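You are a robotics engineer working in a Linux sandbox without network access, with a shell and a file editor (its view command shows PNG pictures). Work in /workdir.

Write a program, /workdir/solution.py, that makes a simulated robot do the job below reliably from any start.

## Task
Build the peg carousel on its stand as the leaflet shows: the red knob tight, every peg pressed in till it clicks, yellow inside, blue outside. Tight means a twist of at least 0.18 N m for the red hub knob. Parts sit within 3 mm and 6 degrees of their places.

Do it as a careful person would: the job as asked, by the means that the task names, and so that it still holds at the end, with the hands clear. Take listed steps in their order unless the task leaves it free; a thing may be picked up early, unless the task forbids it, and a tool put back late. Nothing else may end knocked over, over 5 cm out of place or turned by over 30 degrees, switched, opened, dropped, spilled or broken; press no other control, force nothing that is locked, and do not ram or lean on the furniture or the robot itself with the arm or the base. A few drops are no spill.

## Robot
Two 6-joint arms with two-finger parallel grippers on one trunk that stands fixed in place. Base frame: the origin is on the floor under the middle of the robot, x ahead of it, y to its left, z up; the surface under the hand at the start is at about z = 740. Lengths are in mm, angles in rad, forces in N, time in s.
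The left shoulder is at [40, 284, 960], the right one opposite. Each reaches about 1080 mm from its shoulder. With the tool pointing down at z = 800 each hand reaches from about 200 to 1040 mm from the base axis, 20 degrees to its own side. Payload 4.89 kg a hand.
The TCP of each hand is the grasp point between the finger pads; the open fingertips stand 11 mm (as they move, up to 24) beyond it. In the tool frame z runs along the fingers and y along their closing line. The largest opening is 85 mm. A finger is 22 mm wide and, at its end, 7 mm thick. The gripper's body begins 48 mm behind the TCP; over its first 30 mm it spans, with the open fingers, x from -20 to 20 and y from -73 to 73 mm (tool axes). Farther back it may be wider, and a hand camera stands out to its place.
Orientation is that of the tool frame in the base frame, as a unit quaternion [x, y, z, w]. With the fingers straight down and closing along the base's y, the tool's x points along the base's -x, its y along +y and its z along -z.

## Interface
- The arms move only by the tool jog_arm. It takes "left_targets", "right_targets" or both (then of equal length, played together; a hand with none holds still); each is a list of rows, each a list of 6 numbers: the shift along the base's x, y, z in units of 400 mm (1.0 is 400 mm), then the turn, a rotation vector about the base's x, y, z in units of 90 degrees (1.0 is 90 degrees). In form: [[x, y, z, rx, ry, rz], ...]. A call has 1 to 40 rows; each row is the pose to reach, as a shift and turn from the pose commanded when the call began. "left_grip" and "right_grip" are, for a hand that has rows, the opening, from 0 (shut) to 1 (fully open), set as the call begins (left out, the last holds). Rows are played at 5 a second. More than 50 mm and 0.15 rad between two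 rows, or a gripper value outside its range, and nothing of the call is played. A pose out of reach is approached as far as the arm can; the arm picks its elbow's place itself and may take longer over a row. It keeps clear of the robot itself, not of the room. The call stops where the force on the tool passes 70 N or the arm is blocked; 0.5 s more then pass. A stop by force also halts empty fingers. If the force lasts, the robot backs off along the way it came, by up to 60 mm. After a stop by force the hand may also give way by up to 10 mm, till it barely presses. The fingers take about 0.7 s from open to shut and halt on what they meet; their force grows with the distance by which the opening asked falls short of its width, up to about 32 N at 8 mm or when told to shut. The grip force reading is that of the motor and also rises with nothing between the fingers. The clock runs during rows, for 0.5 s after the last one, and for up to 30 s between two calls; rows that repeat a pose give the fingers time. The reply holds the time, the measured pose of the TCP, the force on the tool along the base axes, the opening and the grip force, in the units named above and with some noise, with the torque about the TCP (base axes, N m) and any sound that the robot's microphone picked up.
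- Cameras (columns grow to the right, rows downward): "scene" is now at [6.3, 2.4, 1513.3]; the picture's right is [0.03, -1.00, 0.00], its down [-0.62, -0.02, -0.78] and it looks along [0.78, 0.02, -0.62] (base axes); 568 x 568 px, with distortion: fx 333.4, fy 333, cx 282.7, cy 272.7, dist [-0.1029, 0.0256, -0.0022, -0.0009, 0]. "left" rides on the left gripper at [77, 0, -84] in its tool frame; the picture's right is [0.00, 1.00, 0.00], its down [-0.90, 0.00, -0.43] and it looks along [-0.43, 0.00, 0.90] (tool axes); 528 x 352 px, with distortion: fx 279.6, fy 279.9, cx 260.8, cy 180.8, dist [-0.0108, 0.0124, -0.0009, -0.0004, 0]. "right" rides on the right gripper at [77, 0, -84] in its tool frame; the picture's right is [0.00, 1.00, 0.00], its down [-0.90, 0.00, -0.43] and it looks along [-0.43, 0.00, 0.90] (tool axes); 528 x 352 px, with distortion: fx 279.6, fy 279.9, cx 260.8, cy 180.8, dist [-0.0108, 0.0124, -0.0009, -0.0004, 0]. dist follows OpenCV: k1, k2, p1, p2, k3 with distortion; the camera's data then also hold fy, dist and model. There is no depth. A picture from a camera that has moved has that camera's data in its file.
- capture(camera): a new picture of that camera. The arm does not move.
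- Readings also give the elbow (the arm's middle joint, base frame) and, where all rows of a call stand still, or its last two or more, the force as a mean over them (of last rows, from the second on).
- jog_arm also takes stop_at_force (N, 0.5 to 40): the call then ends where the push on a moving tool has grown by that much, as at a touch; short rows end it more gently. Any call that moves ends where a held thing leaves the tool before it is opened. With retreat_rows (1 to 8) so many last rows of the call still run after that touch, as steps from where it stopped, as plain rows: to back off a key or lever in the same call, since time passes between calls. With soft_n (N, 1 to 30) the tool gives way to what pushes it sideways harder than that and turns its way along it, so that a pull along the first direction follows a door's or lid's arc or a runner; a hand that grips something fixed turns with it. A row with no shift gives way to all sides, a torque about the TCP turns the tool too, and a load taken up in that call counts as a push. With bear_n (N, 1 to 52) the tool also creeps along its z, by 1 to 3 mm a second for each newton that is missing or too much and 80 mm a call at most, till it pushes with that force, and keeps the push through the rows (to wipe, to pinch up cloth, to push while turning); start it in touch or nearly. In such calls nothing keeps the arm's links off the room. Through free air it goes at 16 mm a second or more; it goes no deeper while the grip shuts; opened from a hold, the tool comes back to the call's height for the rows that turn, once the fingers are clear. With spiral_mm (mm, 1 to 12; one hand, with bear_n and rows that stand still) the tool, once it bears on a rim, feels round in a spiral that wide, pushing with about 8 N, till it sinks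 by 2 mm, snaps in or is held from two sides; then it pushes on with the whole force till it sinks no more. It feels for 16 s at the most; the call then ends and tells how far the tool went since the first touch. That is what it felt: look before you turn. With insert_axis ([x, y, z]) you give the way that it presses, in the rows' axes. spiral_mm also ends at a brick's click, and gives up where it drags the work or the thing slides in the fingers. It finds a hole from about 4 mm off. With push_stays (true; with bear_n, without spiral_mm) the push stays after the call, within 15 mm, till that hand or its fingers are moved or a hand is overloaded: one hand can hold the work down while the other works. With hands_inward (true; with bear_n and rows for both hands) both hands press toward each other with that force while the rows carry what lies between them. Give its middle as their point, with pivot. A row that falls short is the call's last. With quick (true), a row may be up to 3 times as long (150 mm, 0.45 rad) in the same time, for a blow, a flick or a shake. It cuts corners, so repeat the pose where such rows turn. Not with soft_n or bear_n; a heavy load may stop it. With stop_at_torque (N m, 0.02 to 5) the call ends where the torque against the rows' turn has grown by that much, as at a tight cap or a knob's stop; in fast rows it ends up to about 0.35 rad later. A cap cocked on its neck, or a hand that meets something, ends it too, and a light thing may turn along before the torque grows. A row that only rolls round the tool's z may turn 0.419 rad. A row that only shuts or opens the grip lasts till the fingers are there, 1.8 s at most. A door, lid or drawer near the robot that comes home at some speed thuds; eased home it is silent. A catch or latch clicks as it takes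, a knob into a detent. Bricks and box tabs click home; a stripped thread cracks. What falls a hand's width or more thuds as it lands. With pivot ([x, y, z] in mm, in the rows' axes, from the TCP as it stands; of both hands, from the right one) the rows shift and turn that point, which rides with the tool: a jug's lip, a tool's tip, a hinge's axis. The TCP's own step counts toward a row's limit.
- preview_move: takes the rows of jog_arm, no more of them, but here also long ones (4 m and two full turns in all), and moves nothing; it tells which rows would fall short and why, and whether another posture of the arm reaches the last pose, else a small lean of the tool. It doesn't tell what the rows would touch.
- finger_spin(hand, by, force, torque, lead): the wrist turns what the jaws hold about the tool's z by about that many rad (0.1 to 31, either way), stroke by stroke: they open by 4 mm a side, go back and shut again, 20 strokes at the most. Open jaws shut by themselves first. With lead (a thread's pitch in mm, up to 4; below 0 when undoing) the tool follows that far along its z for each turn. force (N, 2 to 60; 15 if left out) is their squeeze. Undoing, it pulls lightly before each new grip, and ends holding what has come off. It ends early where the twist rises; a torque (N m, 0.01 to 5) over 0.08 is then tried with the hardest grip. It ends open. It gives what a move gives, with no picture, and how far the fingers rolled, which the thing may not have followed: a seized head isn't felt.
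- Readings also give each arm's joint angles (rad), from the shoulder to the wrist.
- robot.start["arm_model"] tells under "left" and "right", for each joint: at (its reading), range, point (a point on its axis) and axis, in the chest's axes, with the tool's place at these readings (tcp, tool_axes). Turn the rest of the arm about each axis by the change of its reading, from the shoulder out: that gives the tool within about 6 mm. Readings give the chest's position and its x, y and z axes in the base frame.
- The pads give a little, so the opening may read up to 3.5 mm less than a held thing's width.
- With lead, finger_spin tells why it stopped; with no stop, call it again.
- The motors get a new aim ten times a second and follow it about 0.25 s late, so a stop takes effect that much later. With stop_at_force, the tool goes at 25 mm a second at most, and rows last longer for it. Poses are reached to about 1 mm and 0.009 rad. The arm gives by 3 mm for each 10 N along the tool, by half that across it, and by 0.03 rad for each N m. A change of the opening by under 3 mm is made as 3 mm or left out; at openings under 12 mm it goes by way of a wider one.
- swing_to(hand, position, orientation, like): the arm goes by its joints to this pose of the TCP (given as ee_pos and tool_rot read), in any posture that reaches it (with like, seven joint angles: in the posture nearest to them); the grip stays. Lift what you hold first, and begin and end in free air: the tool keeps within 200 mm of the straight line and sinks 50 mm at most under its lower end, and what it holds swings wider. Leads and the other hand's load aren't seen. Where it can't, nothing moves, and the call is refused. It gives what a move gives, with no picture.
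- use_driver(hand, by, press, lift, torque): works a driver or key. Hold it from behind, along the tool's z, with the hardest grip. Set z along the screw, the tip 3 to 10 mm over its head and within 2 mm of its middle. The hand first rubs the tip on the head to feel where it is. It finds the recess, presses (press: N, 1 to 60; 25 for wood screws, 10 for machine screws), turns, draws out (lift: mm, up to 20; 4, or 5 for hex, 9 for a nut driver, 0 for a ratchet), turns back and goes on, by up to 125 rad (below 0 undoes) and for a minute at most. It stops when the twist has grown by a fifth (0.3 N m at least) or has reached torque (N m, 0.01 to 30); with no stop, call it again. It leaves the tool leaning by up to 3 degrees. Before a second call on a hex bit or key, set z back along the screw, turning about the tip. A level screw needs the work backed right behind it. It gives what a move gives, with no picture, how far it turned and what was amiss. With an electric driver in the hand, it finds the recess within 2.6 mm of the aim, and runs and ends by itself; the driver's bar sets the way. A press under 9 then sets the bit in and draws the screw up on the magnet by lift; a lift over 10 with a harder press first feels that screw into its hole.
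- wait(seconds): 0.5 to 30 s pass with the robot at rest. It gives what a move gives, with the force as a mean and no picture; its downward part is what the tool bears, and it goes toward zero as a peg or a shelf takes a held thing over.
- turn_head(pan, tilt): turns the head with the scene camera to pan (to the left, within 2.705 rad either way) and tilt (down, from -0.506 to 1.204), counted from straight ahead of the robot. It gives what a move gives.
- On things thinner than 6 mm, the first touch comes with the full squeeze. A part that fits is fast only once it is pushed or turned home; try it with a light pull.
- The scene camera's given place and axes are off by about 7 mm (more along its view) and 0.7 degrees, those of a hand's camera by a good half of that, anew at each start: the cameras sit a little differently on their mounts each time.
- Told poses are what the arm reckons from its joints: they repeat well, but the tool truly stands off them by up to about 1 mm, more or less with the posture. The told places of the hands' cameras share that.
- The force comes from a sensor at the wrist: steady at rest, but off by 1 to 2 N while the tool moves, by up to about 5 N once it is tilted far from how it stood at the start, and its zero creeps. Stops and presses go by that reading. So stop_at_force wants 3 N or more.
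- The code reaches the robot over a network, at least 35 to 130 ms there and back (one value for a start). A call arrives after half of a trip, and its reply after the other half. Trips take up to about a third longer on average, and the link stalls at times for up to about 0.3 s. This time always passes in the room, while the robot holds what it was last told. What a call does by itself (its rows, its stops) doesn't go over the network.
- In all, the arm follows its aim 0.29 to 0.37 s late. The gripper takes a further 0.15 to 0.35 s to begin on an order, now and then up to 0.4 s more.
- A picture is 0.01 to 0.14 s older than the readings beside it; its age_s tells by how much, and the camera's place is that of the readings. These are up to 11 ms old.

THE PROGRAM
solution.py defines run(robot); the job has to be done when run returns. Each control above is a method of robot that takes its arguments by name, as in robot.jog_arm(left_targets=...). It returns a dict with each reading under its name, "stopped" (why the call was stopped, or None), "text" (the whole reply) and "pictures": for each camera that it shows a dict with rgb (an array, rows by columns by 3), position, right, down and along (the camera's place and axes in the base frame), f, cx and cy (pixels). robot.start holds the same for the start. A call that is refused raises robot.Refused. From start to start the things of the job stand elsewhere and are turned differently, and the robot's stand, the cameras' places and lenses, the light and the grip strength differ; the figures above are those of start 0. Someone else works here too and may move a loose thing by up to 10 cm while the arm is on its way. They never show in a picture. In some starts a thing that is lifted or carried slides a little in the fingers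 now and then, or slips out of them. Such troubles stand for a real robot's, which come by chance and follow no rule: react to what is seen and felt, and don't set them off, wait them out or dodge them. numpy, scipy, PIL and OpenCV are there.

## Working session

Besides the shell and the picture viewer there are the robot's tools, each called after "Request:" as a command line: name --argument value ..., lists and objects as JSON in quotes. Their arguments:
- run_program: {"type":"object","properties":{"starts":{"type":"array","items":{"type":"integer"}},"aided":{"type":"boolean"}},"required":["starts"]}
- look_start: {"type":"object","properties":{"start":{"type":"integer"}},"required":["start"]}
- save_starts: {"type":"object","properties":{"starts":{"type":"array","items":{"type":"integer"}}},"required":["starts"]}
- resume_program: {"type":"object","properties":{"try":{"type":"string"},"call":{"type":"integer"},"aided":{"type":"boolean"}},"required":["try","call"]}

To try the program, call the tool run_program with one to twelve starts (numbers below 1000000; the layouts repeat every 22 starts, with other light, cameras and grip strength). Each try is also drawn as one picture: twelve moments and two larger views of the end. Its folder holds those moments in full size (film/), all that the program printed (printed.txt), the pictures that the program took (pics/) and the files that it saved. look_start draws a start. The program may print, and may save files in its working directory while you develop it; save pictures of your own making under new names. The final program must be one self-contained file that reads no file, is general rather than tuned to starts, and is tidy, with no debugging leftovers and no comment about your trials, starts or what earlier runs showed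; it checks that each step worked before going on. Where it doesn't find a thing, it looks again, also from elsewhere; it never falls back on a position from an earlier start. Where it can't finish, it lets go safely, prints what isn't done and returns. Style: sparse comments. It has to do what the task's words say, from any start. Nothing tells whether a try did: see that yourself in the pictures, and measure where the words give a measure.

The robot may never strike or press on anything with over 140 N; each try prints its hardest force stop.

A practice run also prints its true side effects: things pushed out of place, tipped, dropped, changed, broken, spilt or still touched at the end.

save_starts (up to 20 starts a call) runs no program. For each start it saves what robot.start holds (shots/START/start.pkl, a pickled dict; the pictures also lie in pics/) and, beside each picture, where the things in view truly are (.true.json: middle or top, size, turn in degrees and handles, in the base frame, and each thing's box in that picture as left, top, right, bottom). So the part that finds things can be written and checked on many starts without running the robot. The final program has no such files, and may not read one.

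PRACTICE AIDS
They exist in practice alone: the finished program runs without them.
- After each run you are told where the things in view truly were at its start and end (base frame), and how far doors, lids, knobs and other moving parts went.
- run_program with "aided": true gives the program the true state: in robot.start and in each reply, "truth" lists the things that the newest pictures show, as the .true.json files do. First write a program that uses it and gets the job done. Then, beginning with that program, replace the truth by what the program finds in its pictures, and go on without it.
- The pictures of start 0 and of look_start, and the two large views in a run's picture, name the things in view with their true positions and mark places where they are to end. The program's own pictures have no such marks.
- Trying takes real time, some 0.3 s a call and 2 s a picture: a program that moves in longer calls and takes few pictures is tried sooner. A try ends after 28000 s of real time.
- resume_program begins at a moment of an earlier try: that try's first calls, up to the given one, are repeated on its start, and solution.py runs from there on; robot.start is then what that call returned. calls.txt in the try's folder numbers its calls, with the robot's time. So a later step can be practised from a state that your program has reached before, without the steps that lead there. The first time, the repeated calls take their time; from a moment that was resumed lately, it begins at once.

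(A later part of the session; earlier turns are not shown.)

```bash
cd /workdir && wc -l src/* dev/* && cat src/10_geometry.py src/20_view.py
```

```text
   284 src/10_geometry.py
    92 src/20_view.py
   167 src/30_fit.py
   101 src/40_spot.py
    73 src/45_hand.py
   115 src/46_bench.py
   218 src/47_plan.py
   213 src/50_job.py
   128 src/60_steps.py
    61 dev/base.py
    28 dev/cal.pkl
    19 dev/cal0.py
    55 dev/data.py
    20 dev/e1.py
    20 dev/e2.py
    40 dev/e3.py
    49 dev/e4.py
    33 dev/e5.py
    14 dev/e6.py
    30 dev/fitstand.py
     6 dev/go.py
     1 dev/hubs.pkl
    30 dev/kin.py
     3 dev/mk.sh
     8 dev/show.py
    59 dev/study.py
    19 dev/study2.py
     7 dev/sub.py
    21 dev/survey.py
    22 dev/t1.py
    33 dev/t2.py
    13 dev/t3.py
    23 dev/t4.py
    22 dev/t5.py
    16 dev/t6.py
    37 dev/t7.py
    59 dev/trace.py
     4 dev/v.py
    37 dev/vis0.py
     2 dev/x0.npy
  2182 total
"""Builds the peg carousel: arms, locking disc, knob, yellow pegs, blue pegs.

Lengths are in mm and angles in rad. Poses are 4 x 4 matrices in the base frame.
"""
import itertools
from functools import cache, cached_property

import cv2
import numpy as np
from scipy.optimize import least_squares
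from scipy.spatial.transform import Rotation

DEG = np.pi / 180
UP = np.array([0.0, 0.0, 1.0])
TABLE = 740.0

# The stand's frame lies on top of its two rings, with x through a pin of the hub.
STAND_HEIGHT = 88.0
STAND_RADIUS = 168.0
RING_EDGES = (86.8, 102.8, 146.6, 162.6)
RING_HEIGHT = 2.5
PIN_CIRCLE = 24.0
PIN_TOP = 14.0
LUG_TOP = 12.0
LUG_OUTLINE = ((35.5, -12.5), (41.6, -16.0), (45.6, 0.0), (41.6, 16.0), (35.5, 12.5))
POST_TOP = 45.0
ARM_SEAT, DISC_SEAT, KNOB_SEAT = 0.8, 17.0, 33.0
EYE_HEIGHT = 15.0
SOCKET_HEIGHT = 16.0
SOCKETS = {"yellow": 71.0, "blue": 131.0}
DISC_HEIGHT = 16.0
KNOB_HEIGHT = 18.0
PEG_HEIGHT = 76.0
STEM = 10.0
BLOCK_HEIGHT = 16.0
BLOCK_HOLES = list(itertools.product((-78, -26, 26, 78), (-60, 0, 60)))

SHOULDER = np.array([60.0, -420.0, 960.0])
UPPER_ARM, FOREARM, SIDE_OFFSET, WRIST, TOOL = 425.0, 392.0, 134.0, 100.0, 242.0
JOINT_LOW = np.array([-1.6, -1.2, 0.25, -0.9, 0.3, -2.99])
JOINT_HIGH = np.array([1.6, 1.9, 2.6, 4.6, np.pi - 0.3, 2.99])
CAMERA_PLACE = np.array([77.0, 0.0, -84.0])
CAMERA_AXIS = np.array([-0.4305, 0.0, 0.9026])


def wrap(angle, period=2 * np.pi):
    return (angle + period / 2) % period - period / 2


def unit(v):
    return v / np.maximum(np.linalg.norm(v, axis=-1, keepdims=True), 1e-9)


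def frame(place=(0, 0, 0), turn=(0, 0, 0)):
    T = np.eye(4)
    T[:3, :3] = cv2.Rodrigues(np.array(turn, float))[0]
    T[:3, 3] = place
    return T


def flat(x, y, z, yaw=0.0):
    return frame((x, y, z), (0, 0, yaw))


def inverse(T):
    return np.linalg.inv(T)


def apply(T, points):
    return np.asarray(points, float) @ T[:3, :3].T + T[:3, 3]


def shifted(T, by):
    T = T.copy()
    T[..., :3, 3] += by
    return T


def yaw_of(T):
    return np.arctan2(T[1, 0], T[0, 0])


def turn_between(A, B):
    return Rotation.from_matrix(B[..., :3, :3] @ np.swapaxes(A[..., :3, :3], -1, -2)).as_rotvec()


def gap_between(A, B):
    return np.linalg.norm(A[:3, 3] - B[:3, 3]), np.linalg.norm(turn_between(A, B))


def tool_pose(place, yaw, lean=0.0):
    """Fingers down, then leaning toward yaw. A lean below 0 raises the camera."""
    return flat(*place, yaw) @ frame(turn=(0, np.pi - lean, 0))


def straight(A, B, step=40.0, turn_step=0.12):
    shift, turn = B[:3, 3] - A[:3, 3], turn_between(A, B)
    n = max(1, int(np.ceil(max(np.linalg.norm(shift) / step, np.linalg.norm(turn) / turn_step))))
    t = np.arange(1, n + 1)[:, None] / n
    path = shifted(np.repeat(A[None], n, 0), t * shift)
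    path[:, :3, :3] = Rotation.from_rotvec(t * turn).as_matrix() @ A[:3, :3]
    return path


class Kinematics:
    """Elbow-up kinematics of one arm; the left arm mirrors the right one."""

    def __init__(self, side):
        self.mirror = np.diag([1.0, 1.0 if side == "right" else -1.0, 1.0, 1.0])
        self.shoulder = apply(self.mirror, SHOULDER)

    def joints(self, T):
        """Joint angles for tool poses; the elbow's is 0 for those out of reach."""
        T = self.mirror @ T @ self.mirror
        z = T[..., :3, 2]
        w = T[..., :3, 3] - TOOL * z - SHOULDER
        span = np.maximum(np.hypot(w[..., 0], w[..., 1]), SIDE_OFFSET)
        pan = np.arctan2(w[..., 1], w[..., 0]) - np.arcsin(SIDE_OFFSET / span)
        c, s = np.cos(pan), np.sin(pan)
        lean = np.arctan2(c * z[..., 0] + s * z[..., 1], -z[..., 2])
        swing = np.arccos(np.clip(c * z[..., 1] - s * z[..., 0], -1, 1))
        link = np.stack([c * np.cos(lean), s * np.cos(lean), np.sin(lean)], -1)
        roll = np.arctan2((link * T[..., :3, 1]).sum(-1), -(link * T[..., :3, 0]).sum(-1))
        out = np.sqrt(span ** 2 - SIDE_OFFSET ** 2) - WRIST * np.cos(lean)
        up = w[..., 2] - WRIST * np.sin(lean)
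        stretch = (out ** 2 + up ** 2 - UPPER_ARM ** 2 - FOREARM ** 2) / (2 * UPPER_ARM * FOREARM)
        elbow = np.arccos(np.clip(stretch, -1, 1))
        lift = np.arctan2(out, up) - np.arctan2(FOREARM * np.sin(elbow), UPPER_ARM + FOREARM * np.cos(elbow))
        return np.stack([pan, lift, elbow, lift + elbow + lean, swing, roll], -1)

    def reaches(self, T, spare=0.0):
        q = self.joints(T)
        return ((q > JOINT_LOW + spare) & (q < JOINT_HIGH - spare)).all(-1)

    def raised(self, T, level):
        """This pose brought up to a level, and as much nearer as it takes to reach it."""
        inward = unit((self.shoulder - T[:3, 3]) * (1, 1, 0))
        poses = np.array([shifted(T, (level - T[2, 3]) * UP + k * inward) for k in range(0, 300, 10)])
        return poses[self.reaches(poses).argmax()]

    def sweep(self, A, B, pace=1.0):
        """Rows from A to B along a line in joint space, easing in and out."""
        a, b = self.joints(A), self.joints(B)
        fine = self.forward(np.linspace(a, b, 21))[0]
        rows = 20 * max(np.linalg.norm(np.diff(fine[:, :3, 3], axis=0), axis=1).max() / 46,
                        np.linalg.norm(turn_between(fine[:-1], fine[1:]), axis=1).max() / 0.138)
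        steps = np.r_[0.3, 0.7, np.ones(max(0, int(rows / pace - 1))), 0.7, 0.3]
        path = self.forward(a + (b - a) * (np.cumsum(steps) / steps.sum())[:, None])[0]
        return np.concatenate([path[:-1], [B]])

    def forward(self, q):
        """Tool poses, and points along the links, for rows of joint angles."""
        pan, lift, elbow, pitch, swing, roll = np.atleast_2d(q).T[..., None]
        out = np.hstack([np.cos(pan), np.sin(pan), 0 * pan])
        across = np.cross(UP, out)
        lean = pitch - lift - elbow
        link = out * np.cos(lean) + UP * np.sin(lean)
        z = (out * np.sin(lean) - UP * np.cos(lean)) * np.sin(swing) + across * np.cos(swing)
        x = -link * np.cos(roll) - np.cross(z, link) * np.sin(roll)
        middle = SHOULDER + UPPER_ARM * (out * np.sin(lift) + UP * np.cos(lift))
        end = middle + FOREARM * (out * np.sin(lift + elbow) + UP * np.cos(lift + elbow))
        corner = end + SIDE_OFFSET * across
        wrist = corner + WRIST * link
        T = np.repeat(np.eye(4)[None], len(z), 0)
        T[:, :3] = np.stack([x, np.cross(z, x), z, wrist + TOOL * z], -1)
        links = [middle + t * (end - middle) for t in np.linspace(0, 1, 7)]
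        links += [(end + corner) / 2, corner, corner + WRIST / 2 * link, wrist]
        return self.mirror @ T @ self.mirror, apply(self.mirror, np.stack(links, 1))


def fingertip(opening):
    """How far the fingertips stand beyond the TCP."""
    return float(np.interp(opening, (0, 12, 30, 50, 70, 85), (24.0, 24.2, 23.4, 20.9, 16.3, 11.0)))


def carried(T, balls):
    return np.c_[apply(T, balls[:, :3]), balls[:, 3]]


def gripper_balls(opening):
    """The gripper as balls (x, y, z, radius) in the tool frame, with more spare room farther back."""
    tip, half, balls = fingertip(opening), opening / 2, []
    for s in (-1, 1):
        for x in (-9, -4.5, 0, 4.5, 9):
            balls += [(x, s * (half + y), tip - z, 2.2) for y, z in ((2, 2), (5, 2), (2, 7), (11, 9), (11, 13))]
        for x in (-7.5, 0, 7.5):
            balls += [(x, s * (half + y), tip - z, 4) for y in (4, 9.5) for z in (13, 20, 27, 34)]
        heel = np.array([s * (half + 26), tip - 49])
        knuckle = np.array([s * np.interp(opening, (0, 45, 85), (56, 62, 65)), -62 - 0.28 * opening])
        for x in (-9, 9):
            balls += [(x, s * (half + 10), tip - 44, 11), (x, s * (half / 2 + 11), tip / 2 - 50, 12)]
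            balls += [(x * 0.8, *(heel + t * (knuckle - heel)), 12) for t in np.linspace(0, 1, 5)]
    balls += [(0, y, z, 24) for y in (-20, 0, 20) for z in (-70, -88)]
    balls += [(24 * np.cos(a), 24 * np.sin(a), -114, 21) for a in np.arange(8) * np.pi / 4]
    balls += [(0, 0, z, 46) for z in (-140, -170, -200)]
    balls += [(-42, y, z, 19) for y in (-8, 8) for z in (-93, -108)]
    balls += [(82, 0, -99, 27), (56, 0, -115, 14)]
    return np.array(balls, float)


def prism(half_x, half_y, radius, bottom, top, x=0.0, y=0.0):
    """An upright box with rounded sides; with no half sizes it is a cylinder."""
    return np.array([x, y, (bottom + top) / 2, half_x, half_y, (top - bottom) / 2, radius], float)


def circle(radius, z, x=0.0, y=0.0, n=32):
    a = np.arange(n) * 2 * np.pi / n
    return np.stack([x + radius * np.cos(a), y + radius * np.sin(a), z + 0 * a], -1)


def corners(solid):
    x, y, z, half_x, half_y, half_z, radius = solid
    if radius:
        return np.vstack([circle(radius, z + s * half_z, x, y, 32 if radius < 20 else 72) for s in (-1, 1)])
    return np.array(list(itertools.product((-1, 1), repeat=3))) * (half_x, half_y, half_z) + (x, y, z)


def line_of_balls(start, end, radius):
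    n = int(np.linalg.norm(np.subtract(end, start)) / radius) + 2
    return np.c_[np.linspace(start, end, n), np.full(n, radius)]


def ring_of_balls(ring, z, radius):
    n = int(2 * np.pi * ring / (1.5 * radius)) + 1
    return np.c_[circle(ring, z, n=n), np.full(n, radius)]


SOLIDS = {
    "arm": [prism(0, 0, 8.8, 0, EYE_HEIGHT), prism(65.5, 5.9, 0, 0, 12.5, 65.5), prism(8, 3.7, 0, 2, 10, 139)]
    + [prism(0, 0, 7.4, 0, SOCKET_HEIGHT, x) for x in SOCKETS.values()],
    "disc": [prism(0, 0, 46, 0, 3), prism(0, 0, 15.5, 0, DISC_HEIGHT)],
    "knob": [prism(0, 0, 16, 0, KNOB_HEIGHT)],
    "peg": [prism(8.5, 6, 0, STEM, 46), prism(6.5, 6, 0, 46, PEG_HEIGHT), prism(0, 0, 3, 0, STEM)],
    "block": [prism(100, 82, 0, 0, BLOCK_HEIGHT)],
    "stand": [prism(0, 0, STAND_RADIUS, -15, -RING_HEIGHT), prism(0, 0, 163, -RING_HEIGHT, 0),
              prism(0, 0, 46.5, 0, PIN_TOP), prism(0, 0, 4, 0, POST_TOP), prism(0, 0, 139, -STAND_HEIGHT, -15)],
    "leaflet": [prism(95 - 0.29 * z, 212, 0, z, z + 16, 92 + 0.29 * z) for z in range(0, 260, 16)],
}
BALLS = {
    "arm": np.vstack([line_of_balls((0, 0, 8), (140, 0, 8), 8), (0, 0, 9, 9)]),
    "disc": np.vstack([ring_of_balls(42, 4, 4), ring_of_balls(24, 7, 7), (0, 0, 12, 12)]),
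    "knob": ring_of_balls(8, 9, 9),
    "peg": np.vstack([line_of_balls((0, 0, 18), (0, 0, 69), 8), (0, 0, 4, 4)]),
}


class Thing:
    def __init__(self, kind, pose, colour=None):
        self.kind, self.pose, self.colour = kind, pose, colour
        self.name = f"{colour} {kind}"
        self.placed = False

    @property
    def middle(self):
        return apply(self.pose, BALLS[self.kind][:, :3].mean(0) if self.kind in BALLS else (0, 0, 0))


class Obstacles:
    def __init__(self, things, balls=()):
        solids = [(t.pose @ frame(s[:3]), s[3:]) for t in things for s in SOLIDS[t.kind]]
        self.poses = np.array([pose for pose, _ in solids]).reshape(-1, 4, 4)
        self.sizes = np.array([size for _, size in solids]).reshape(-1, 4)
        self.balls = np.reshape(balls, (-1, 4))

    def _distances(self, points, which):
        poses, sizes = self.poses[which], self.sizes[which, None]
        d = np.abs((points - poses[:, None, :3, 3]) @ poses[:, :3, :3]) - sizes[..., :3]
        x, y, z = d[..., 0], d[..., 1], d[..., 2]
        side = np.hypot(np.maximum(x, 0), np.maximum(y, 0)) + np.minimum(np.maximum(x, y), 0) - sizes[..., 3]
        return np.hypot(np.maximum(side, 0), np.maximum(z, 0)) + np.minimum(np.maximum(side, z), 0)

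    def room(self, balls, enough=25.0, floor=TABLE):
        """The least gap between these balls and anything else, up to enough."""
        centres, radii = balls[:, :3], balls[:, 3]
        gap = min(enough, (centres[:, 2] - radii).min() - floor)
        middle = centres.mean(0)
        extent = (np.linalg.norm(centres - middle, axis=1) + radii).max()
        near = self._distances(middle[None], slice(None))[:, 0] < extent + gap
        if near.any():
            gap = min(gap, (self._distances(centres, near) - radii).min())
        others = self.balls[np.linalg.norm(self.balls[:, :3] - middle, axis=1) < extent + gap + self.balls[:, 3]]
        if len(others):
            gap = min(gap, (np.linalg.norm(centres - others[:, None, :3], axis=2) - radii - others[:, 3:]).min())
        return gap


WOOD = np.array([1.0, 0.8, 0.54])
TONES = {"red": (0.6, -0.6, 0), "teal": (-0.8, 0.8, 0), "blue": (-0.4, -0.4, 0.8), "yellow": (0.4, 0.3, -1.0),
         "wood": (1.2, -0.8, -0.4), "white": (0.4, 0, 0.6), "hole": (-0.4, 0, -0.6), "lug": (0, 0, 1.5)}


def ramp(x, low, high):
    return np.clip((x - low) / (high - low), 0, 1)


def box_points(xs, ys, zs):
    return np.array(list(itertools.product(xs, ys, zs)), float)


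def finger_hulls(opening):
    tip, half, hulls = fingertip(opening), opening / 2, []
    for s in (-1, 1):
        hulls.append(box_points((-12, 12), (s * (half - 0.6), s * (half + 15)), (tip + 1.5, tip - 38)))
        hulls.append(np.vstack([box_points((-20, 20), (s * (half - 0.6), s * (half + 17)), (tip - 35,)),
                                box_points((-16, 16), (s * (half + 35),), (tip - 41,)),
                                box_points((-20, 20), (s * min(half, 8), s * 80), (-52,))]))
    return hulls


class View:
    """A picture with its camera. mount corrects the told place of a hand camera."""

    def __init__(self, picture, tool=None, opening=None, mount=(0,) * 6, gain=1.0):
        self.rgb = np.float32(np.multiply(picture["rgb"], gain))
        u, _, vt = np.linalg.svd(np.array([picture["right"], picture["down"], picture["along"]], float).T)
        self.told = frame(picture["position"])
        self.told[:3, :3] = u @ vt
        self.focal = np.array([picture["f"], picture.get("fy", picture["f"])], float)
        self.centre = np.array([picture["cx"], picture["cy"]], float)
        self.lens = np.array(picture.get("dist", np.zeros(5)), float)
        self.tool, self.opening = tool, opening
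        self.remount(mount)
        self.mask_fingers()

    def remount(self, mount):
        self.pose = self.told @ frame(mount[:3], mount[3:])
        self.eye = self.pose[:3, 3]

    @cached_property
    def masks(self):
        smooth = cv2.GaussianBlur(self.rgb, (0, 0), 0.7)
        red, blue = ((smooth[..., k] - smooth[..., 1]) / (smooth.max(-1) + 15) for k in (0, 2))
        return {
            "red": ramp(red, 0.33, 0.48),
            "teal": ramp(-red, 0.38, 0.52) * ramp(-abs(blue), -0.22, -0.14),
            "blue": ramp(blue, 0.14, 0.26),
            "yellow": ramp(-blue, 0.38, 0.5),
            "wood": ramp(red, 0.03, 0.1) * ramp(-blue, 0.08, 0.15),
            "table": ramp(-red, 0.02, 0.07) * ramp(red, -0.48, -0.38) * ramp(-blue, -0.1, -0.03),
            "white": ramp(-np.hypot(red, blue), -0.16, -0.1) * ramp(smooth.min(-1), 90, 130),
        }

    def tone(self, colour):
        """An image in which things of this colour are brighter than what lies round them."""
        return self.rgb @ np.float32(TONES[colour])

    def mask_fingers(self):
        self.clear = np.zeros(self.rgb.shape[:2], np.float32)
        self.clear[2:-2, 2:-2] = 1
        if self.tool is not None:
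            for hull in finger_hulls(self.opening):
                self.paint(self.clear, apply(self.tool, hull), 0)

    def paint(self, image, points, value):
        cv2.fillConvexPoly(image, cv2.convexHull(np.round(self.project(points)).astype(np.int32)), value)

    def project(self, points):
        q = (points - self.eye) @ self.pose[:3, :3]
        depth = np.maximum(q[..., 2], 1.0)
        x, y = np.clip(q[..., 0] / depth, -9, 9), np.clip(q[..., 1] / depth, -9, 9)
        k1, k2, p1, p2, k3 = self.lens
        r2 = np.minimum(x * x + y * y, 2.0)
        k = 1 + r2 * (k1 + r2 * (k2 + r2 * k3))
        bent = [x * k + 2 * p1 * x * y + p2 * (r2 + 2 * x * x), y * k + p1 * (r2 + 2 * y * y) + 2 * p2 * x * y]
        return np.stack(bent, -1) * self.focal + self.centre

    @staticmethod
    def pick(image, pixels):
        grid = np.asarray(pixels, np.float32).reshape(len(pixels), -1, 2)
        values = cv2.remap(image, grid, None, cv2.INTER_LINEAR)
        return values.reshape(pixels.shape[:-1] + image.shape[2:])

    def sample(self, image, points):
        """An image's values where these points show, and whether they are in view."""
        pixels = self.project(points)
        return self.pick(image, pixels), self.pick(self.clear, pixels) > 0.99
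```

```bash
cd /workdir && cat src/30_fit.py src/40_spot.py
```

```text
def find_edges(view, image, pixels, normals, reach, least):
    """Where the image falls most steeply along each normal, and whether it falls enough."""
    steps = np.arange(-reach - 1, reach + 1.01, 0.25)
    line = pixels[:, None] + steps[:, None] * normals[:, None]
    values = view.pick(image, line)
    fall = values[:, :-6] - values[:, 6:]
    best, rows = fall.argmax(1), np.arange(len(fall))
    inner = np.clip(best, 1, fall.shape[1] - 2)
    before, peak, after = (fall[rows, inner + k] for k in (-1, 0, 1))
    offset = steps[inner + 3] + 0.125 * (before - after) / np.minimum(before - 2 * peak + after, -1e-6)
    found = pixels + offset[:, None] * normals
    clear = [view.pick(view.clear, found + k * normals) > 0.99 for k in (-1.5, 1.5)]
    return found, (best == inner) & (peak > least) & clear[0] & clear[1]


class Edges:
    """Points of a model, each matched to an edge in one view."""

    def __init__(self, view, image, pose, points, normals, reach, least):
        self.view, self.sought = view, len(points)
        found, good = points[:, :2], np.zeros(len(points), bool)
        if len(points):
            found, good = find_edges(view, image, view.project(apply(pose, points)), normals, reach, least)
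        self.points, self.normals, self.found = points[good], normals[good], found[good]

    def misses(self, pose):
        return ((self.view.project(apply(pose, self.points)) - self.found) * self.normals).sum(1)


def ring_edges(view, pose, reach):
    eye, round_ = apply(inverse(pose), view.eye), circle(1, 0, n=90)
    points = np.vstack([radius * round_ for radius in RING_EDGES])
    outward = np.vstack([sign * round_ for sign in (-1, 1, -1, 1)])
    points[((eye - points) * outward).sum(1) > 0, 2] = -RING_HEIGHT
    here, beside, out = (view.project(apply(pose, points + d)) for d in (0, np.cross(outward, UP), outward))
    normals = unit((beside - here)[:, ::-1] * (1, -1))
    normals *= -np.sign(((out - here) * normals).sum(1))[:, None]
    seen = view.pick(view.clear, here) > 0.99
    return Edges(view, view.rgb[..., 0], pose, points[seen], normals[seen], reach, 15)


def outline(view, pose, shape):
    """Points along the outline of a convex shape, with their pixels and outward normals."""
    pixels = view.project(apply(pose, shape))
    order = cv2.convexHull(np.float32(pixels), returnPoints=False)[:, 0]
    order = np.append(order, order[0])
    sides = np.diff(pixels[order], axis=0)
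    along = np.r_[0, np.cumsum(np.linalg.norm(sides, axis=1))]
    at = np.arange(0.5, along[-1], np.clip(along[-1] / 60, 1.5, 5))
    side = np.searchsorted(along, at) - 1
    nearness = 1 / np.maximum((apply(pose, shape[order]) - view.eye) @ view.pose[:3, 2], 1)
    points = np.stack([np.interp(at, along, c * nearness) for c in shape[order].T], -1)
    points /= np.interp(at, along, nearness)[:, None]
    return points, view.project(apply(pose, points)), unit(sides[side][:, ::-1] * (1, -1))


def shape_edges(view, pose, shapes, colour, reach, hidden=None):
    """Matches the outline of several convex shapes together. hidden is a mask of what stands in front."""
    covered = np.float32(view.clear < 1) if hidden is None else np.maximum(hidden, view.clear < 1)
    for shape in shapes if len(shapes) > 1 else ():
        view.paint(covered, apply(pose, shape), 1)
    points, pixels, normals = map(np.vstack, zip(*(outline(view, pose, shape) for shape in shapes)))
    keep = np.zeros(0, bool)
    if len(points):
        keep = (view.pick(covered, pixels + 2 * normals) < 0.3) & (view.pick(view.clear, pixels) > 0.99)
    return Edges(view, view.tone(colour), pose, points[keep], normals[keep], reach, 12)


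def slab(half_x, half_y, z, x=0.0):
    return box_points((x - half_x, x + half_x), (-half_y, half_y), (z,))


SHAPES = {
    "arm": [circle(8.9, EYE_HEIGHT), slab(65.5, 6, 12, 65.5)]
    + [circle(7.6, SOCKET_HEIGHT, x) for x in SOCKETS.values()],
    "disc": [corners(solid) for solid in SOLIDS["disc"]],
    "knob": [corners(prism(0, 0, 15.6, 6.3, KNOB_HEIGHT))],
    "peg": [np.vstack([slab(half, 6, z) for half, z in ((8.4, 17), (6.7, 45), (5.2, 62), (3, 75.3))]),
            corners(prism(0, 0, 6.3, STEM, 14))],
    "block": [corners(SOLIDS["block"][0])],
}
HOLES = {
    "arm": [circle(3.5, EYE_HEIGHT)] + [circle(3.3, SOCKET_HEIGHT - 1, x) for x in SOCKETS.values()],
    "disc": [circle(4.7, DISC_HEIGHT)],
}
MARKS = {
    "arm": np.linspace((8, 0, 12), (124, 0, 12), 30),
    "disc": np.vstack([circle(40, 3), circle(26, 3, n=16)]),
    "knob": circle(11, KNOB_HEIGHT),
    "peg": np.linspace((0, 0, 20), (0, 0, 72), 20),
    "block": box_points(np.linspace(-90, 90, 7), np.linspace(-72, 72, 6), (BLOCK_HEIGHT,)),
}
LUGS = [apply(flat(0, 0, LUG_TOP, (30 + 60 * k) * DEG), np.c_[LUG_OUTLINE, np.zeros(5)]) for k in range(6)]
LYING = (30, 30, 0, 0, 0, 0.3)


def thing_edges(thing, view, pose, reach, hidden):
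    edges = [shape_edges(view, pose, SHAPES[thing.kind], thing.colour, reach, hidden)]
    if thing.kind in HOLES:
        edges.append(shape_edges(view, pose, HOLES[thing.kind], "hole", reach, hidden))
    return edges


def softened(misses, scale):
    return np.sign(misses) * scale * np.sqrt(np.log1p((misses / scale) ** 2))


def fit_pose(match, pose, give, reaches=(5, 3, 2), pivot=None):
    """Moves a pose till the edges that match(pose, reach) finds agree with it.

    give is how far it may be off along and about the axes of pivot, a frame that rides on it.
    Returns the pose, and the share of the edges sought that lie where it says.
    """
    pivot = np.eye(4) if pivot is None else pivot
    free = np.diag(np.array(give, float))[np.nonzero(give)]
    before, after, x = pose @ pivot, inverse(pivot), np.zeros(len(free))

    def moved(x):
        return before @ frame(*(x @ free).reshape(2, 3)) @ after

    def misses(x):
        at = moved(x)
        return np.concatenate([e.misses(at) for e in edges])

    for reach in reaches:
        edges = match(moved(x), reach)
        if sum(len(e.points) for e in edges) < 12:
            return pose, 0.0
        x = least_squares(lambda x: np.r_[softened(misses(x), reach / 4), x], x, xtol=1e-4, ftol=1e-4).x
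    return moved(x), (abs(misses(x)) < 1.3).sum() / sum(e.sought for e in edges)


def calibrate(views, stand):
    """The camera's mount and the stand's place that make these views agree, and how well they do."""
    def placed(x):
        for view in views:
            view.remount(x[3:] / (1, 1, 1, 300, 300, 300))
        return shifted(stand, x[:3])

    def misses(x):
        pose = placed(x)
        return np.concatenate([e.misses(pose) for e in edges])

    x = np.zeros(9)
    for reach in (14, 14, 8, 4, 2, 2):
        pose = placed(x)
        edges = [ring_edges(view, pose, reach) for view in views]
        x = least_squares(lambda x: np.r_[softened(misses(x), reach / 5), 5 * x[2], 0.1 * x[3:]], x).x
    share = (abs(misses(x)) < 1.3).sum() / max(1, sum(e.sought for e in edges))
    return x[3:] / (1, 1, 1, 300, 300, 300), placed(x), share


def hub_yaw(views, stand):
    """The direction of a slot, from the six bright lugs between the slots."""
    points = stand[:3, 3] + np.stack([circle(radius, LUG_TOP, n=360) for radius in range(38, 43)])
    brightness = sum(view.sample(view.tone("lug"), points)[0].mean(0) for view in views)
    return np.angle(-brightness @ np.exp(6j * DEG * np.arange(360))) / 6


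def white_balance(views, stand):
    """Channel gains that give the stand's wood its usual hue."""
    points = apply(stand, np.stack([circle(radius, -RING_HEIGHT) for radius in (70, 115, 135)]))
    samples = [view.sample(view.rgb, points) for view in views]
    gain = WOOD / np.median(np.vstack([rgb[seen] for rgb, seen in samples]), axis=0)
    return gain / gain.mean()


def level_grid(centre, half, cell, z):
    steps = np.arange(-half, half + cell / 2, cell)
    x, y = np.meshgrid(centre[0] + steps, centre[1] + steps, indexing="ij")
    return np.stack([x, y, z + 0 * x], -1)


def ring_kernel(cell, *bands):
    n = int(bands[-1][1] / cell) + 1
    r = cell * np.hypot(*np.mgrid[-n:n + 1, -n:n + 1])
    kernel = sum((r >= low) & (r <= high) for low, high in bands).astype(np.float32)
    return kernel / kernel.sum()


def spot_stand(views):
    """The place that looks most like two dark rings on wood, and how much."""
    cell, score = 4.0, 0.0
    grid = level_grid((700, 0), 900, cell, TABLE + STAND_HEIGHT)
    for view in views:
        rgb, seen = view.sample(view.rgb, grid)
        wood = (seen * ramp((rgb[..., 0] - rgb[..., 2]) / (rgb.max(-1) + 30), 0, 0.3)).astype(np.float32)
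        score = score + cv2.filter2D(wood, -1, ring_kernel(cell, (55, 83), (106, 143)))
        score = score - cv2.filter2D(wood, -1, ring_kernel(cell, (0, 35), (89, 101), (149, 161)))
    best = np.unravel_index(score.argmax(), score.shape)
    return grid[best], score[best]


def peaks(score, least, apart):
    """Indices of the local maxima, the highest first."""
    found = np.argwhere((score >= cv2.dilate(score, np.ones((apart, apart), np.uint8))) & (score > least))
    return found[np.argsort(-score[tuple(found.T)])]


def ground_below(view, z, cell):
    along = view.pose[:3, 2]
    centre = view.eye + along * (view.eye[2] - z) / max(-along[2], 0.5)
    return level_grid(centre, min(1.2 * np.linalg.norm(centre - view.eye), 420), cell, z)


def spot_arms(view, level):
    """Poses at which three dark holes in white rims lie in line as an arm's do."""
    grid = ground_below(view, level + EYE_HEIGHT, 1.0)
    tone, seen = view.sample(view.tone("white"), grid)
    rim = ring_kernel(1.0, (4.8, 6.6))
    bright = cv2.filter2D(tone, -1, rim)
    uneven = np.sqrt(np.maximum(cv2.filter2D(tone ** 2, -1, rim) - bright ** 2, 0))
    score = seen * (bright - uneven - cv2.filter2D(tone, -1, ring_kernel(1.0, (0, 2.3))))
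    holes = grid[tuple(peaks(score, 20, 9)[:60].T)]
    inner, outer = SOCKETS.values()
    poses = []
    for eye, end in itertools.permutations(holes, 2):
        if abs(np.linalg.norm(end - eye) - outer) < 5:
            if np.linalg.norm(holes - eye - (end - eye) * inner / outer, axis=1).min() < 3:
                poses.append(flat(*eye[:2], level, np.arctan2(*(end - eye)[1::-1])))
    return poses


def spot_round(view, colour, radius, level, height):
    grid = ground_below(view, level + height / 2, 2.0)
    mask, seen = view.sample(view.masks[colour], grid)
    score = cv2.filter2D(mask * seen, -1, ring_kernel(2.0, (0, radius)))
    score -= cv2.filter2D(mask * seen, -1, ring_kernel(2.0, (radius + 8, radius + 14)))
    return [flat(*grid[i, j, :2], level) for i, j in peaks(cv2.GaussianBlur(score, (0, 0), 2), 0.45, 21)[:3]]


def best_match(grid, image, template, yaws):
    """The score and the pose at which a template, a function of x and y, fits an image of the grid best."""
    patch, best = level_grid((0, 0), 260, grid[1, 0, 0] - grid[0, 0, 0], 0), (0.0, None)
    for yaw in yaws:
        kernel = np.float32(template(*apply(flat(0, 0, 0, -yaw), patch).transpose(2, 0, 1)[:2]))
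        score = cv2.filter2D(np.float32(image), -1, kernel / abs(kernel).sum(), borderType=cv2.BORDER_CONSTANT)
        if score.max() > best[0]:
            best = (score.max(), flat(*grid[np.unravel_index(score.argmax(), score.shape)], yaw))
    return best


def spot_block(view, stand):
    def template(x, y):
        out = np.maximum(abs(x) - 100, abs(y) - 82)
        return -np.sign(out) * (abs(out) < 18)

    grid = ground_below(view, TABLE + BLOCK_HEIGHT, 4.0)
    block = np.maximum(view.masks["wood"], view.masks["blue"]) - view.masks["table"]
    for solid in SOLIDS["stand"]:
        view.paint(block, apply(stand, corners(solid)), 0)
    mask, seen = view.sample(block, grid)
    if (mask * seen > 0.5).sum() < 900:
        return []
    score, pose = best_match(grid, mask * seen, template, np.arange(-90, 90, 4) * DEG)
    return [shifted(pose, -BLOCK_HEIGHT * UP)] if score > 0.45 else []


def spot_leaflet(grid, paper, table, facing):
    """The leaflet's lower edge is a long line with the table before it and paper behind."""
    def template(x, y):
        behind = (x > 2) & (x < 30)
        return 1.0 * (behind & (abs(y) < 208)) - ((x < -2) & (x > -26) & (abs(y) < 208)) - (behind & (abs(abs(y) - 232) < 16))

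    score, pose = best_match(grid, paper - table, template, facing + np.arange(-40, 41, 2) * DEG)
    return pose if score > 0.45 else None
```

```bash
cd /workdir && cat src/45_hand.py src/46_bench.py
```

```text
class Setback(Exception):
    """A step did not work, but may on another try. near is a place worth another look."""

    def __init__(self, what, near=None):
        super().__init__(what)
        self.near = near


class Hand:
    def __init__(self, robot, side):
        self.robot, self.side, self.kin = robot, side, Kinematics(side)
        self.mount, self.gain = np.zeros(6), 1.0
        self.held = self.grip = None
        self.read(robot.start)
        self.aim = self.pose

    def read(self, reply):
        turn = Rotation.from_quat(reply[f"{self.side}_tool_rot"]).as_rotvec()
        self.pose = frame(reply[f"{self.side}_ee_pos"], turn)
        self.opening = reply[f"{self.side}_opening"]
        self.force = np.array(reply[f"{self.side}_wrist_force"], float)
        self.stopped, self.text = reply.get("stopped"), reply.get("text", "")
        if self.held:
            self.held.pose = self.pose @ self.grip

    def play(self, path, opening=None, **options):
        """Runs through poses, and tells whether it got to the end."""
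        if opening is not None:
            options[f"{self.side}_grip"] = float(np.clip(opening / 85, 0, 1))
        for first in range(0, len(path), 22):
            poses = np.array(path[first:first + 22])
            rows = np.c_[(poses[:, :3, 3] - self.aim[:3, 3]) / 400, turn_between(self.aim, poses) / (np.pi / 2)]
            self.read(self.robot.jog_arm(**{f"{self.side}_targets": rows.tolist()}, **options))
            shift, turn = self.pose[:3, 3] - poses[-1, :3, 3], turn_between(poses[-1], self.pose)
            if self.stopped or "bear_n" in options:
                self.aim = self.pose
                return not self.stopped
            # Rows count from the commanded pose, which the measured one only scatters about.
            trust = 0.0 if options else 0.3
            self.aim = shifted(poses[-1], trust * shift)
            self.aim[:3, :3] = frame(turn=trust * turn)[:3, :3] @ self.aim[:3, :3]
        return True

    def line(self, goal, step=20.0, **options):
        return self.play(straight(self.aim, goal, step), **options)

    def set_opening(self, opening):
        self.play([self.aim], opening)

    def ease(self):
        """Takes the load off the tool by asking it to stay where it is."""
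        self.line(shifted(self.pose, np.clip(self.force * 0.03, -1, 1)))

    def take(self, thing):
        self.held, self.grip = thing, inverse(self.pose) @ thing.pose

    def look(self):
        picture = self.robot.capture(camera=self.side)["pictures"][self.side]
        return View(picture, self.pose, self.opening, self.mount, self.gain)

    def load(self):
        """The gripper and what it holds, as balls in the tool frame."""
        balls = gripper_balls(self.opening)
        return np.vstack([balls, carried(self.grip, BALLS[self.held.kind])]) if self.held else balls

    def links(self, T):
        points = self.kin.forward(self.kin.joints(T))[1][0]
        return np.c_[points, np.full(len(points), 62.0)]

    def room(self, T, balls, obstacles):
        return min(obstacles.room(carried(T, balls)), obstacles.room(self.links(T)))


class Bench:
    """What is known of the things on the table."""

    def __init__(self, stand):
        self.stand = Thing("stand", stand, "wood")
        self.things = [self.stand]
        self.grid = level_grid(stand[:2, 3], 640, 4.0, TABLE)
        self.bare, self.paper = np.zeros((2, *self.grid.shape[:2]), np.float32)
        self.facing = np.arctan2(stand[1, 3], stand[0, 3])

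    def all(self, kind, colour=None):
        return [t for t in self.things if t.kind == kind and colour in (None, t.colour)]

    def loose(self, kind, colour=None):
        return [t for t in self.all(kind, colour) if not t.placed]

    def move(self, base, pose):
        """Gives the stand or the block a new pose, along with what it carries."""
        riders = [t for t in self.things if t.placed] if base is self.stand else self.pegs_in(base).values()
        for thing in riders:
            thing.pose = pose @ inverse(base.pose) @ thing.pose
        base.pose = pose

    def holes(self, block):
        return [block.pose @ flat(x, y, BLOCK_HEIGHT - STEM) for x, y in BLOCK_HOLES]

    def pegs_in(self, block):
        return {k: peg for k, hole in enumerate(self.holes(block))
                for peg in self.loose("peg") if gap_between(peg.pose, hole)[0] < 8}

    def map_ground(self, view):
        for ground, name in ((self.bare, "table"), (self.paper, "white")):
            mask, seen = view.sample(view.masks[name], self.grid)
            np.maximum(ground, cv2.blur(mask * seen, (3, 3)), out=ground)

    def on_bare_table(self, points, margin):
        inside = cv2.distanceTransform(np.uint8(self.bare > 0.7), cv2.DIST_L2, 5) * 4.0
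        return View.pick(inside, (points - self.grid[0, 0])[..., 1::-1] / 4.0) > margin

    def find_leaflet(self):
        pose = spot_leaflet(self.grid, self.paper * (1 - self.bare), self.bare, self.facing)
        if pose is not None:
            self.things = [t for t in self.things if t.kind != "leaflet"] + [Thing("leaflet", pose, "white")]

    def notice(self, view):
        """Brings the loose things up to date with a picture, and returns those that it shows."""
        self.map_ground(view)
        spotted = [Thing("arm", pose, "white") for pose in spot_arms(view, TABLE)]
        spotted += [Thing("disc", pose, "teal") for pose in spot_round(view, "teal", 44, TABLE, 4)]
        spotted += [Thing("knob", pose, "red") for pose in spot_round(view, "red", 15, TABLE, KNOB_HEIGHT)]
        spotted += [Thing("block", pose, "wood") for pose in spot_block(view, self.stand.pose)]
        shown = []
        for thing in spotted:
            if self.in_view(view, thing) > 0.8:
                thing.pose, share = self.fit(view, thing)
                if share > 0.6:
                    shown.append(self.enter(thing))
        for block in (t for t in shown if t.kind == "block"):
            shown += self.notice_pegs(view, block)
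        for thing in self.loose("arm") + self.loose("disc") + self.loose("knob"):
            if thing not in shown and self.shows(view, thing, "table") > 0.5:
                self.things.remove(thing)
        return shown

    def hidden(self, view, thing):
        """A mask of what may stand between the camera and a thing."""
        mask = np.zeros_like(view.clear)
        for other in self.things:
            if other is thing or other.kind in ("leaflet", "block"):
                continue
            if other.kind == thing.kind == "peg":
                in_front = np.linalg.norm((other.middle - view.eye)[:2]) < np.linalg.norm((thing.middle - view.eye)[:2]) - 8
            else:
                in_front = other.middle[2] > thing.middle[2] + 6
            if in_front and (other.middle - view.eye) @ view.pose[:3, 2] > 20:
                for shape in SHAPES.get(other.kind, [corners(SOLIDS["stand"][0])]):
                    view.paint(mask, apply(other.pose, shape), 1)
        return cv2.dilate(mask, np.ones((3, 3), np.uint8))

    def fit(self, view, thing, give=LYING, reaches=(5, 3, 2), pivot=None):
        hidden = self.hidden(view, thing)
        return fit_pose(lambda pose, reach: thing_edges(thing, view, pose, reach, hidden), thing.pose, give, reaches, pivot)

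    def in_view(self, view, thing):
        hidden, seen = view.sample(self.hidden(view, thing), apply(thing.pose, MARKS[thing.kind]))
        return (seen & (hidden < 0.5)).mean()

    def shows(self, view, thing, colour):
        mask, seen = view.sample(view.masks[colour], apply(thing.pose, MARKS[thing.kind]))
        return (mask * seen).mean()

    def enter(self, new):
        for old in self.loose(new.kind):
            if new.kind == "block":
                self.move(old, flat(*new.pose[:3, 3], yaw_of(old.pose) + wrap(yaw_of(new.pose) - yaw_of(old.pose), np.pi)))
                return old
            if new.kind != "arm" or np.linalg.norm(old.middle - new.middle) < 11:
                old.pose = new.pose
                return old
        self.things.append(new)
        return new

    def notice_pegs(self, view, block):
        known, shown = self.pegs_in(block), []
        for k, hole in enumerate(self.holes(block)):
            for colour in SOCKETS:
                peg = Thing("peg", hole, colour)
                if self.shows(view, peg, colour) > 0.6 and self.fit(view, peg, (2, 2, 0, 0, 0, 0), (3, 2))[1] > 0.6:
                    if k not in known:
                        known[k] = peg
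                        self.things.append(peg)
                    shown.append(known[k])
        return shown
```

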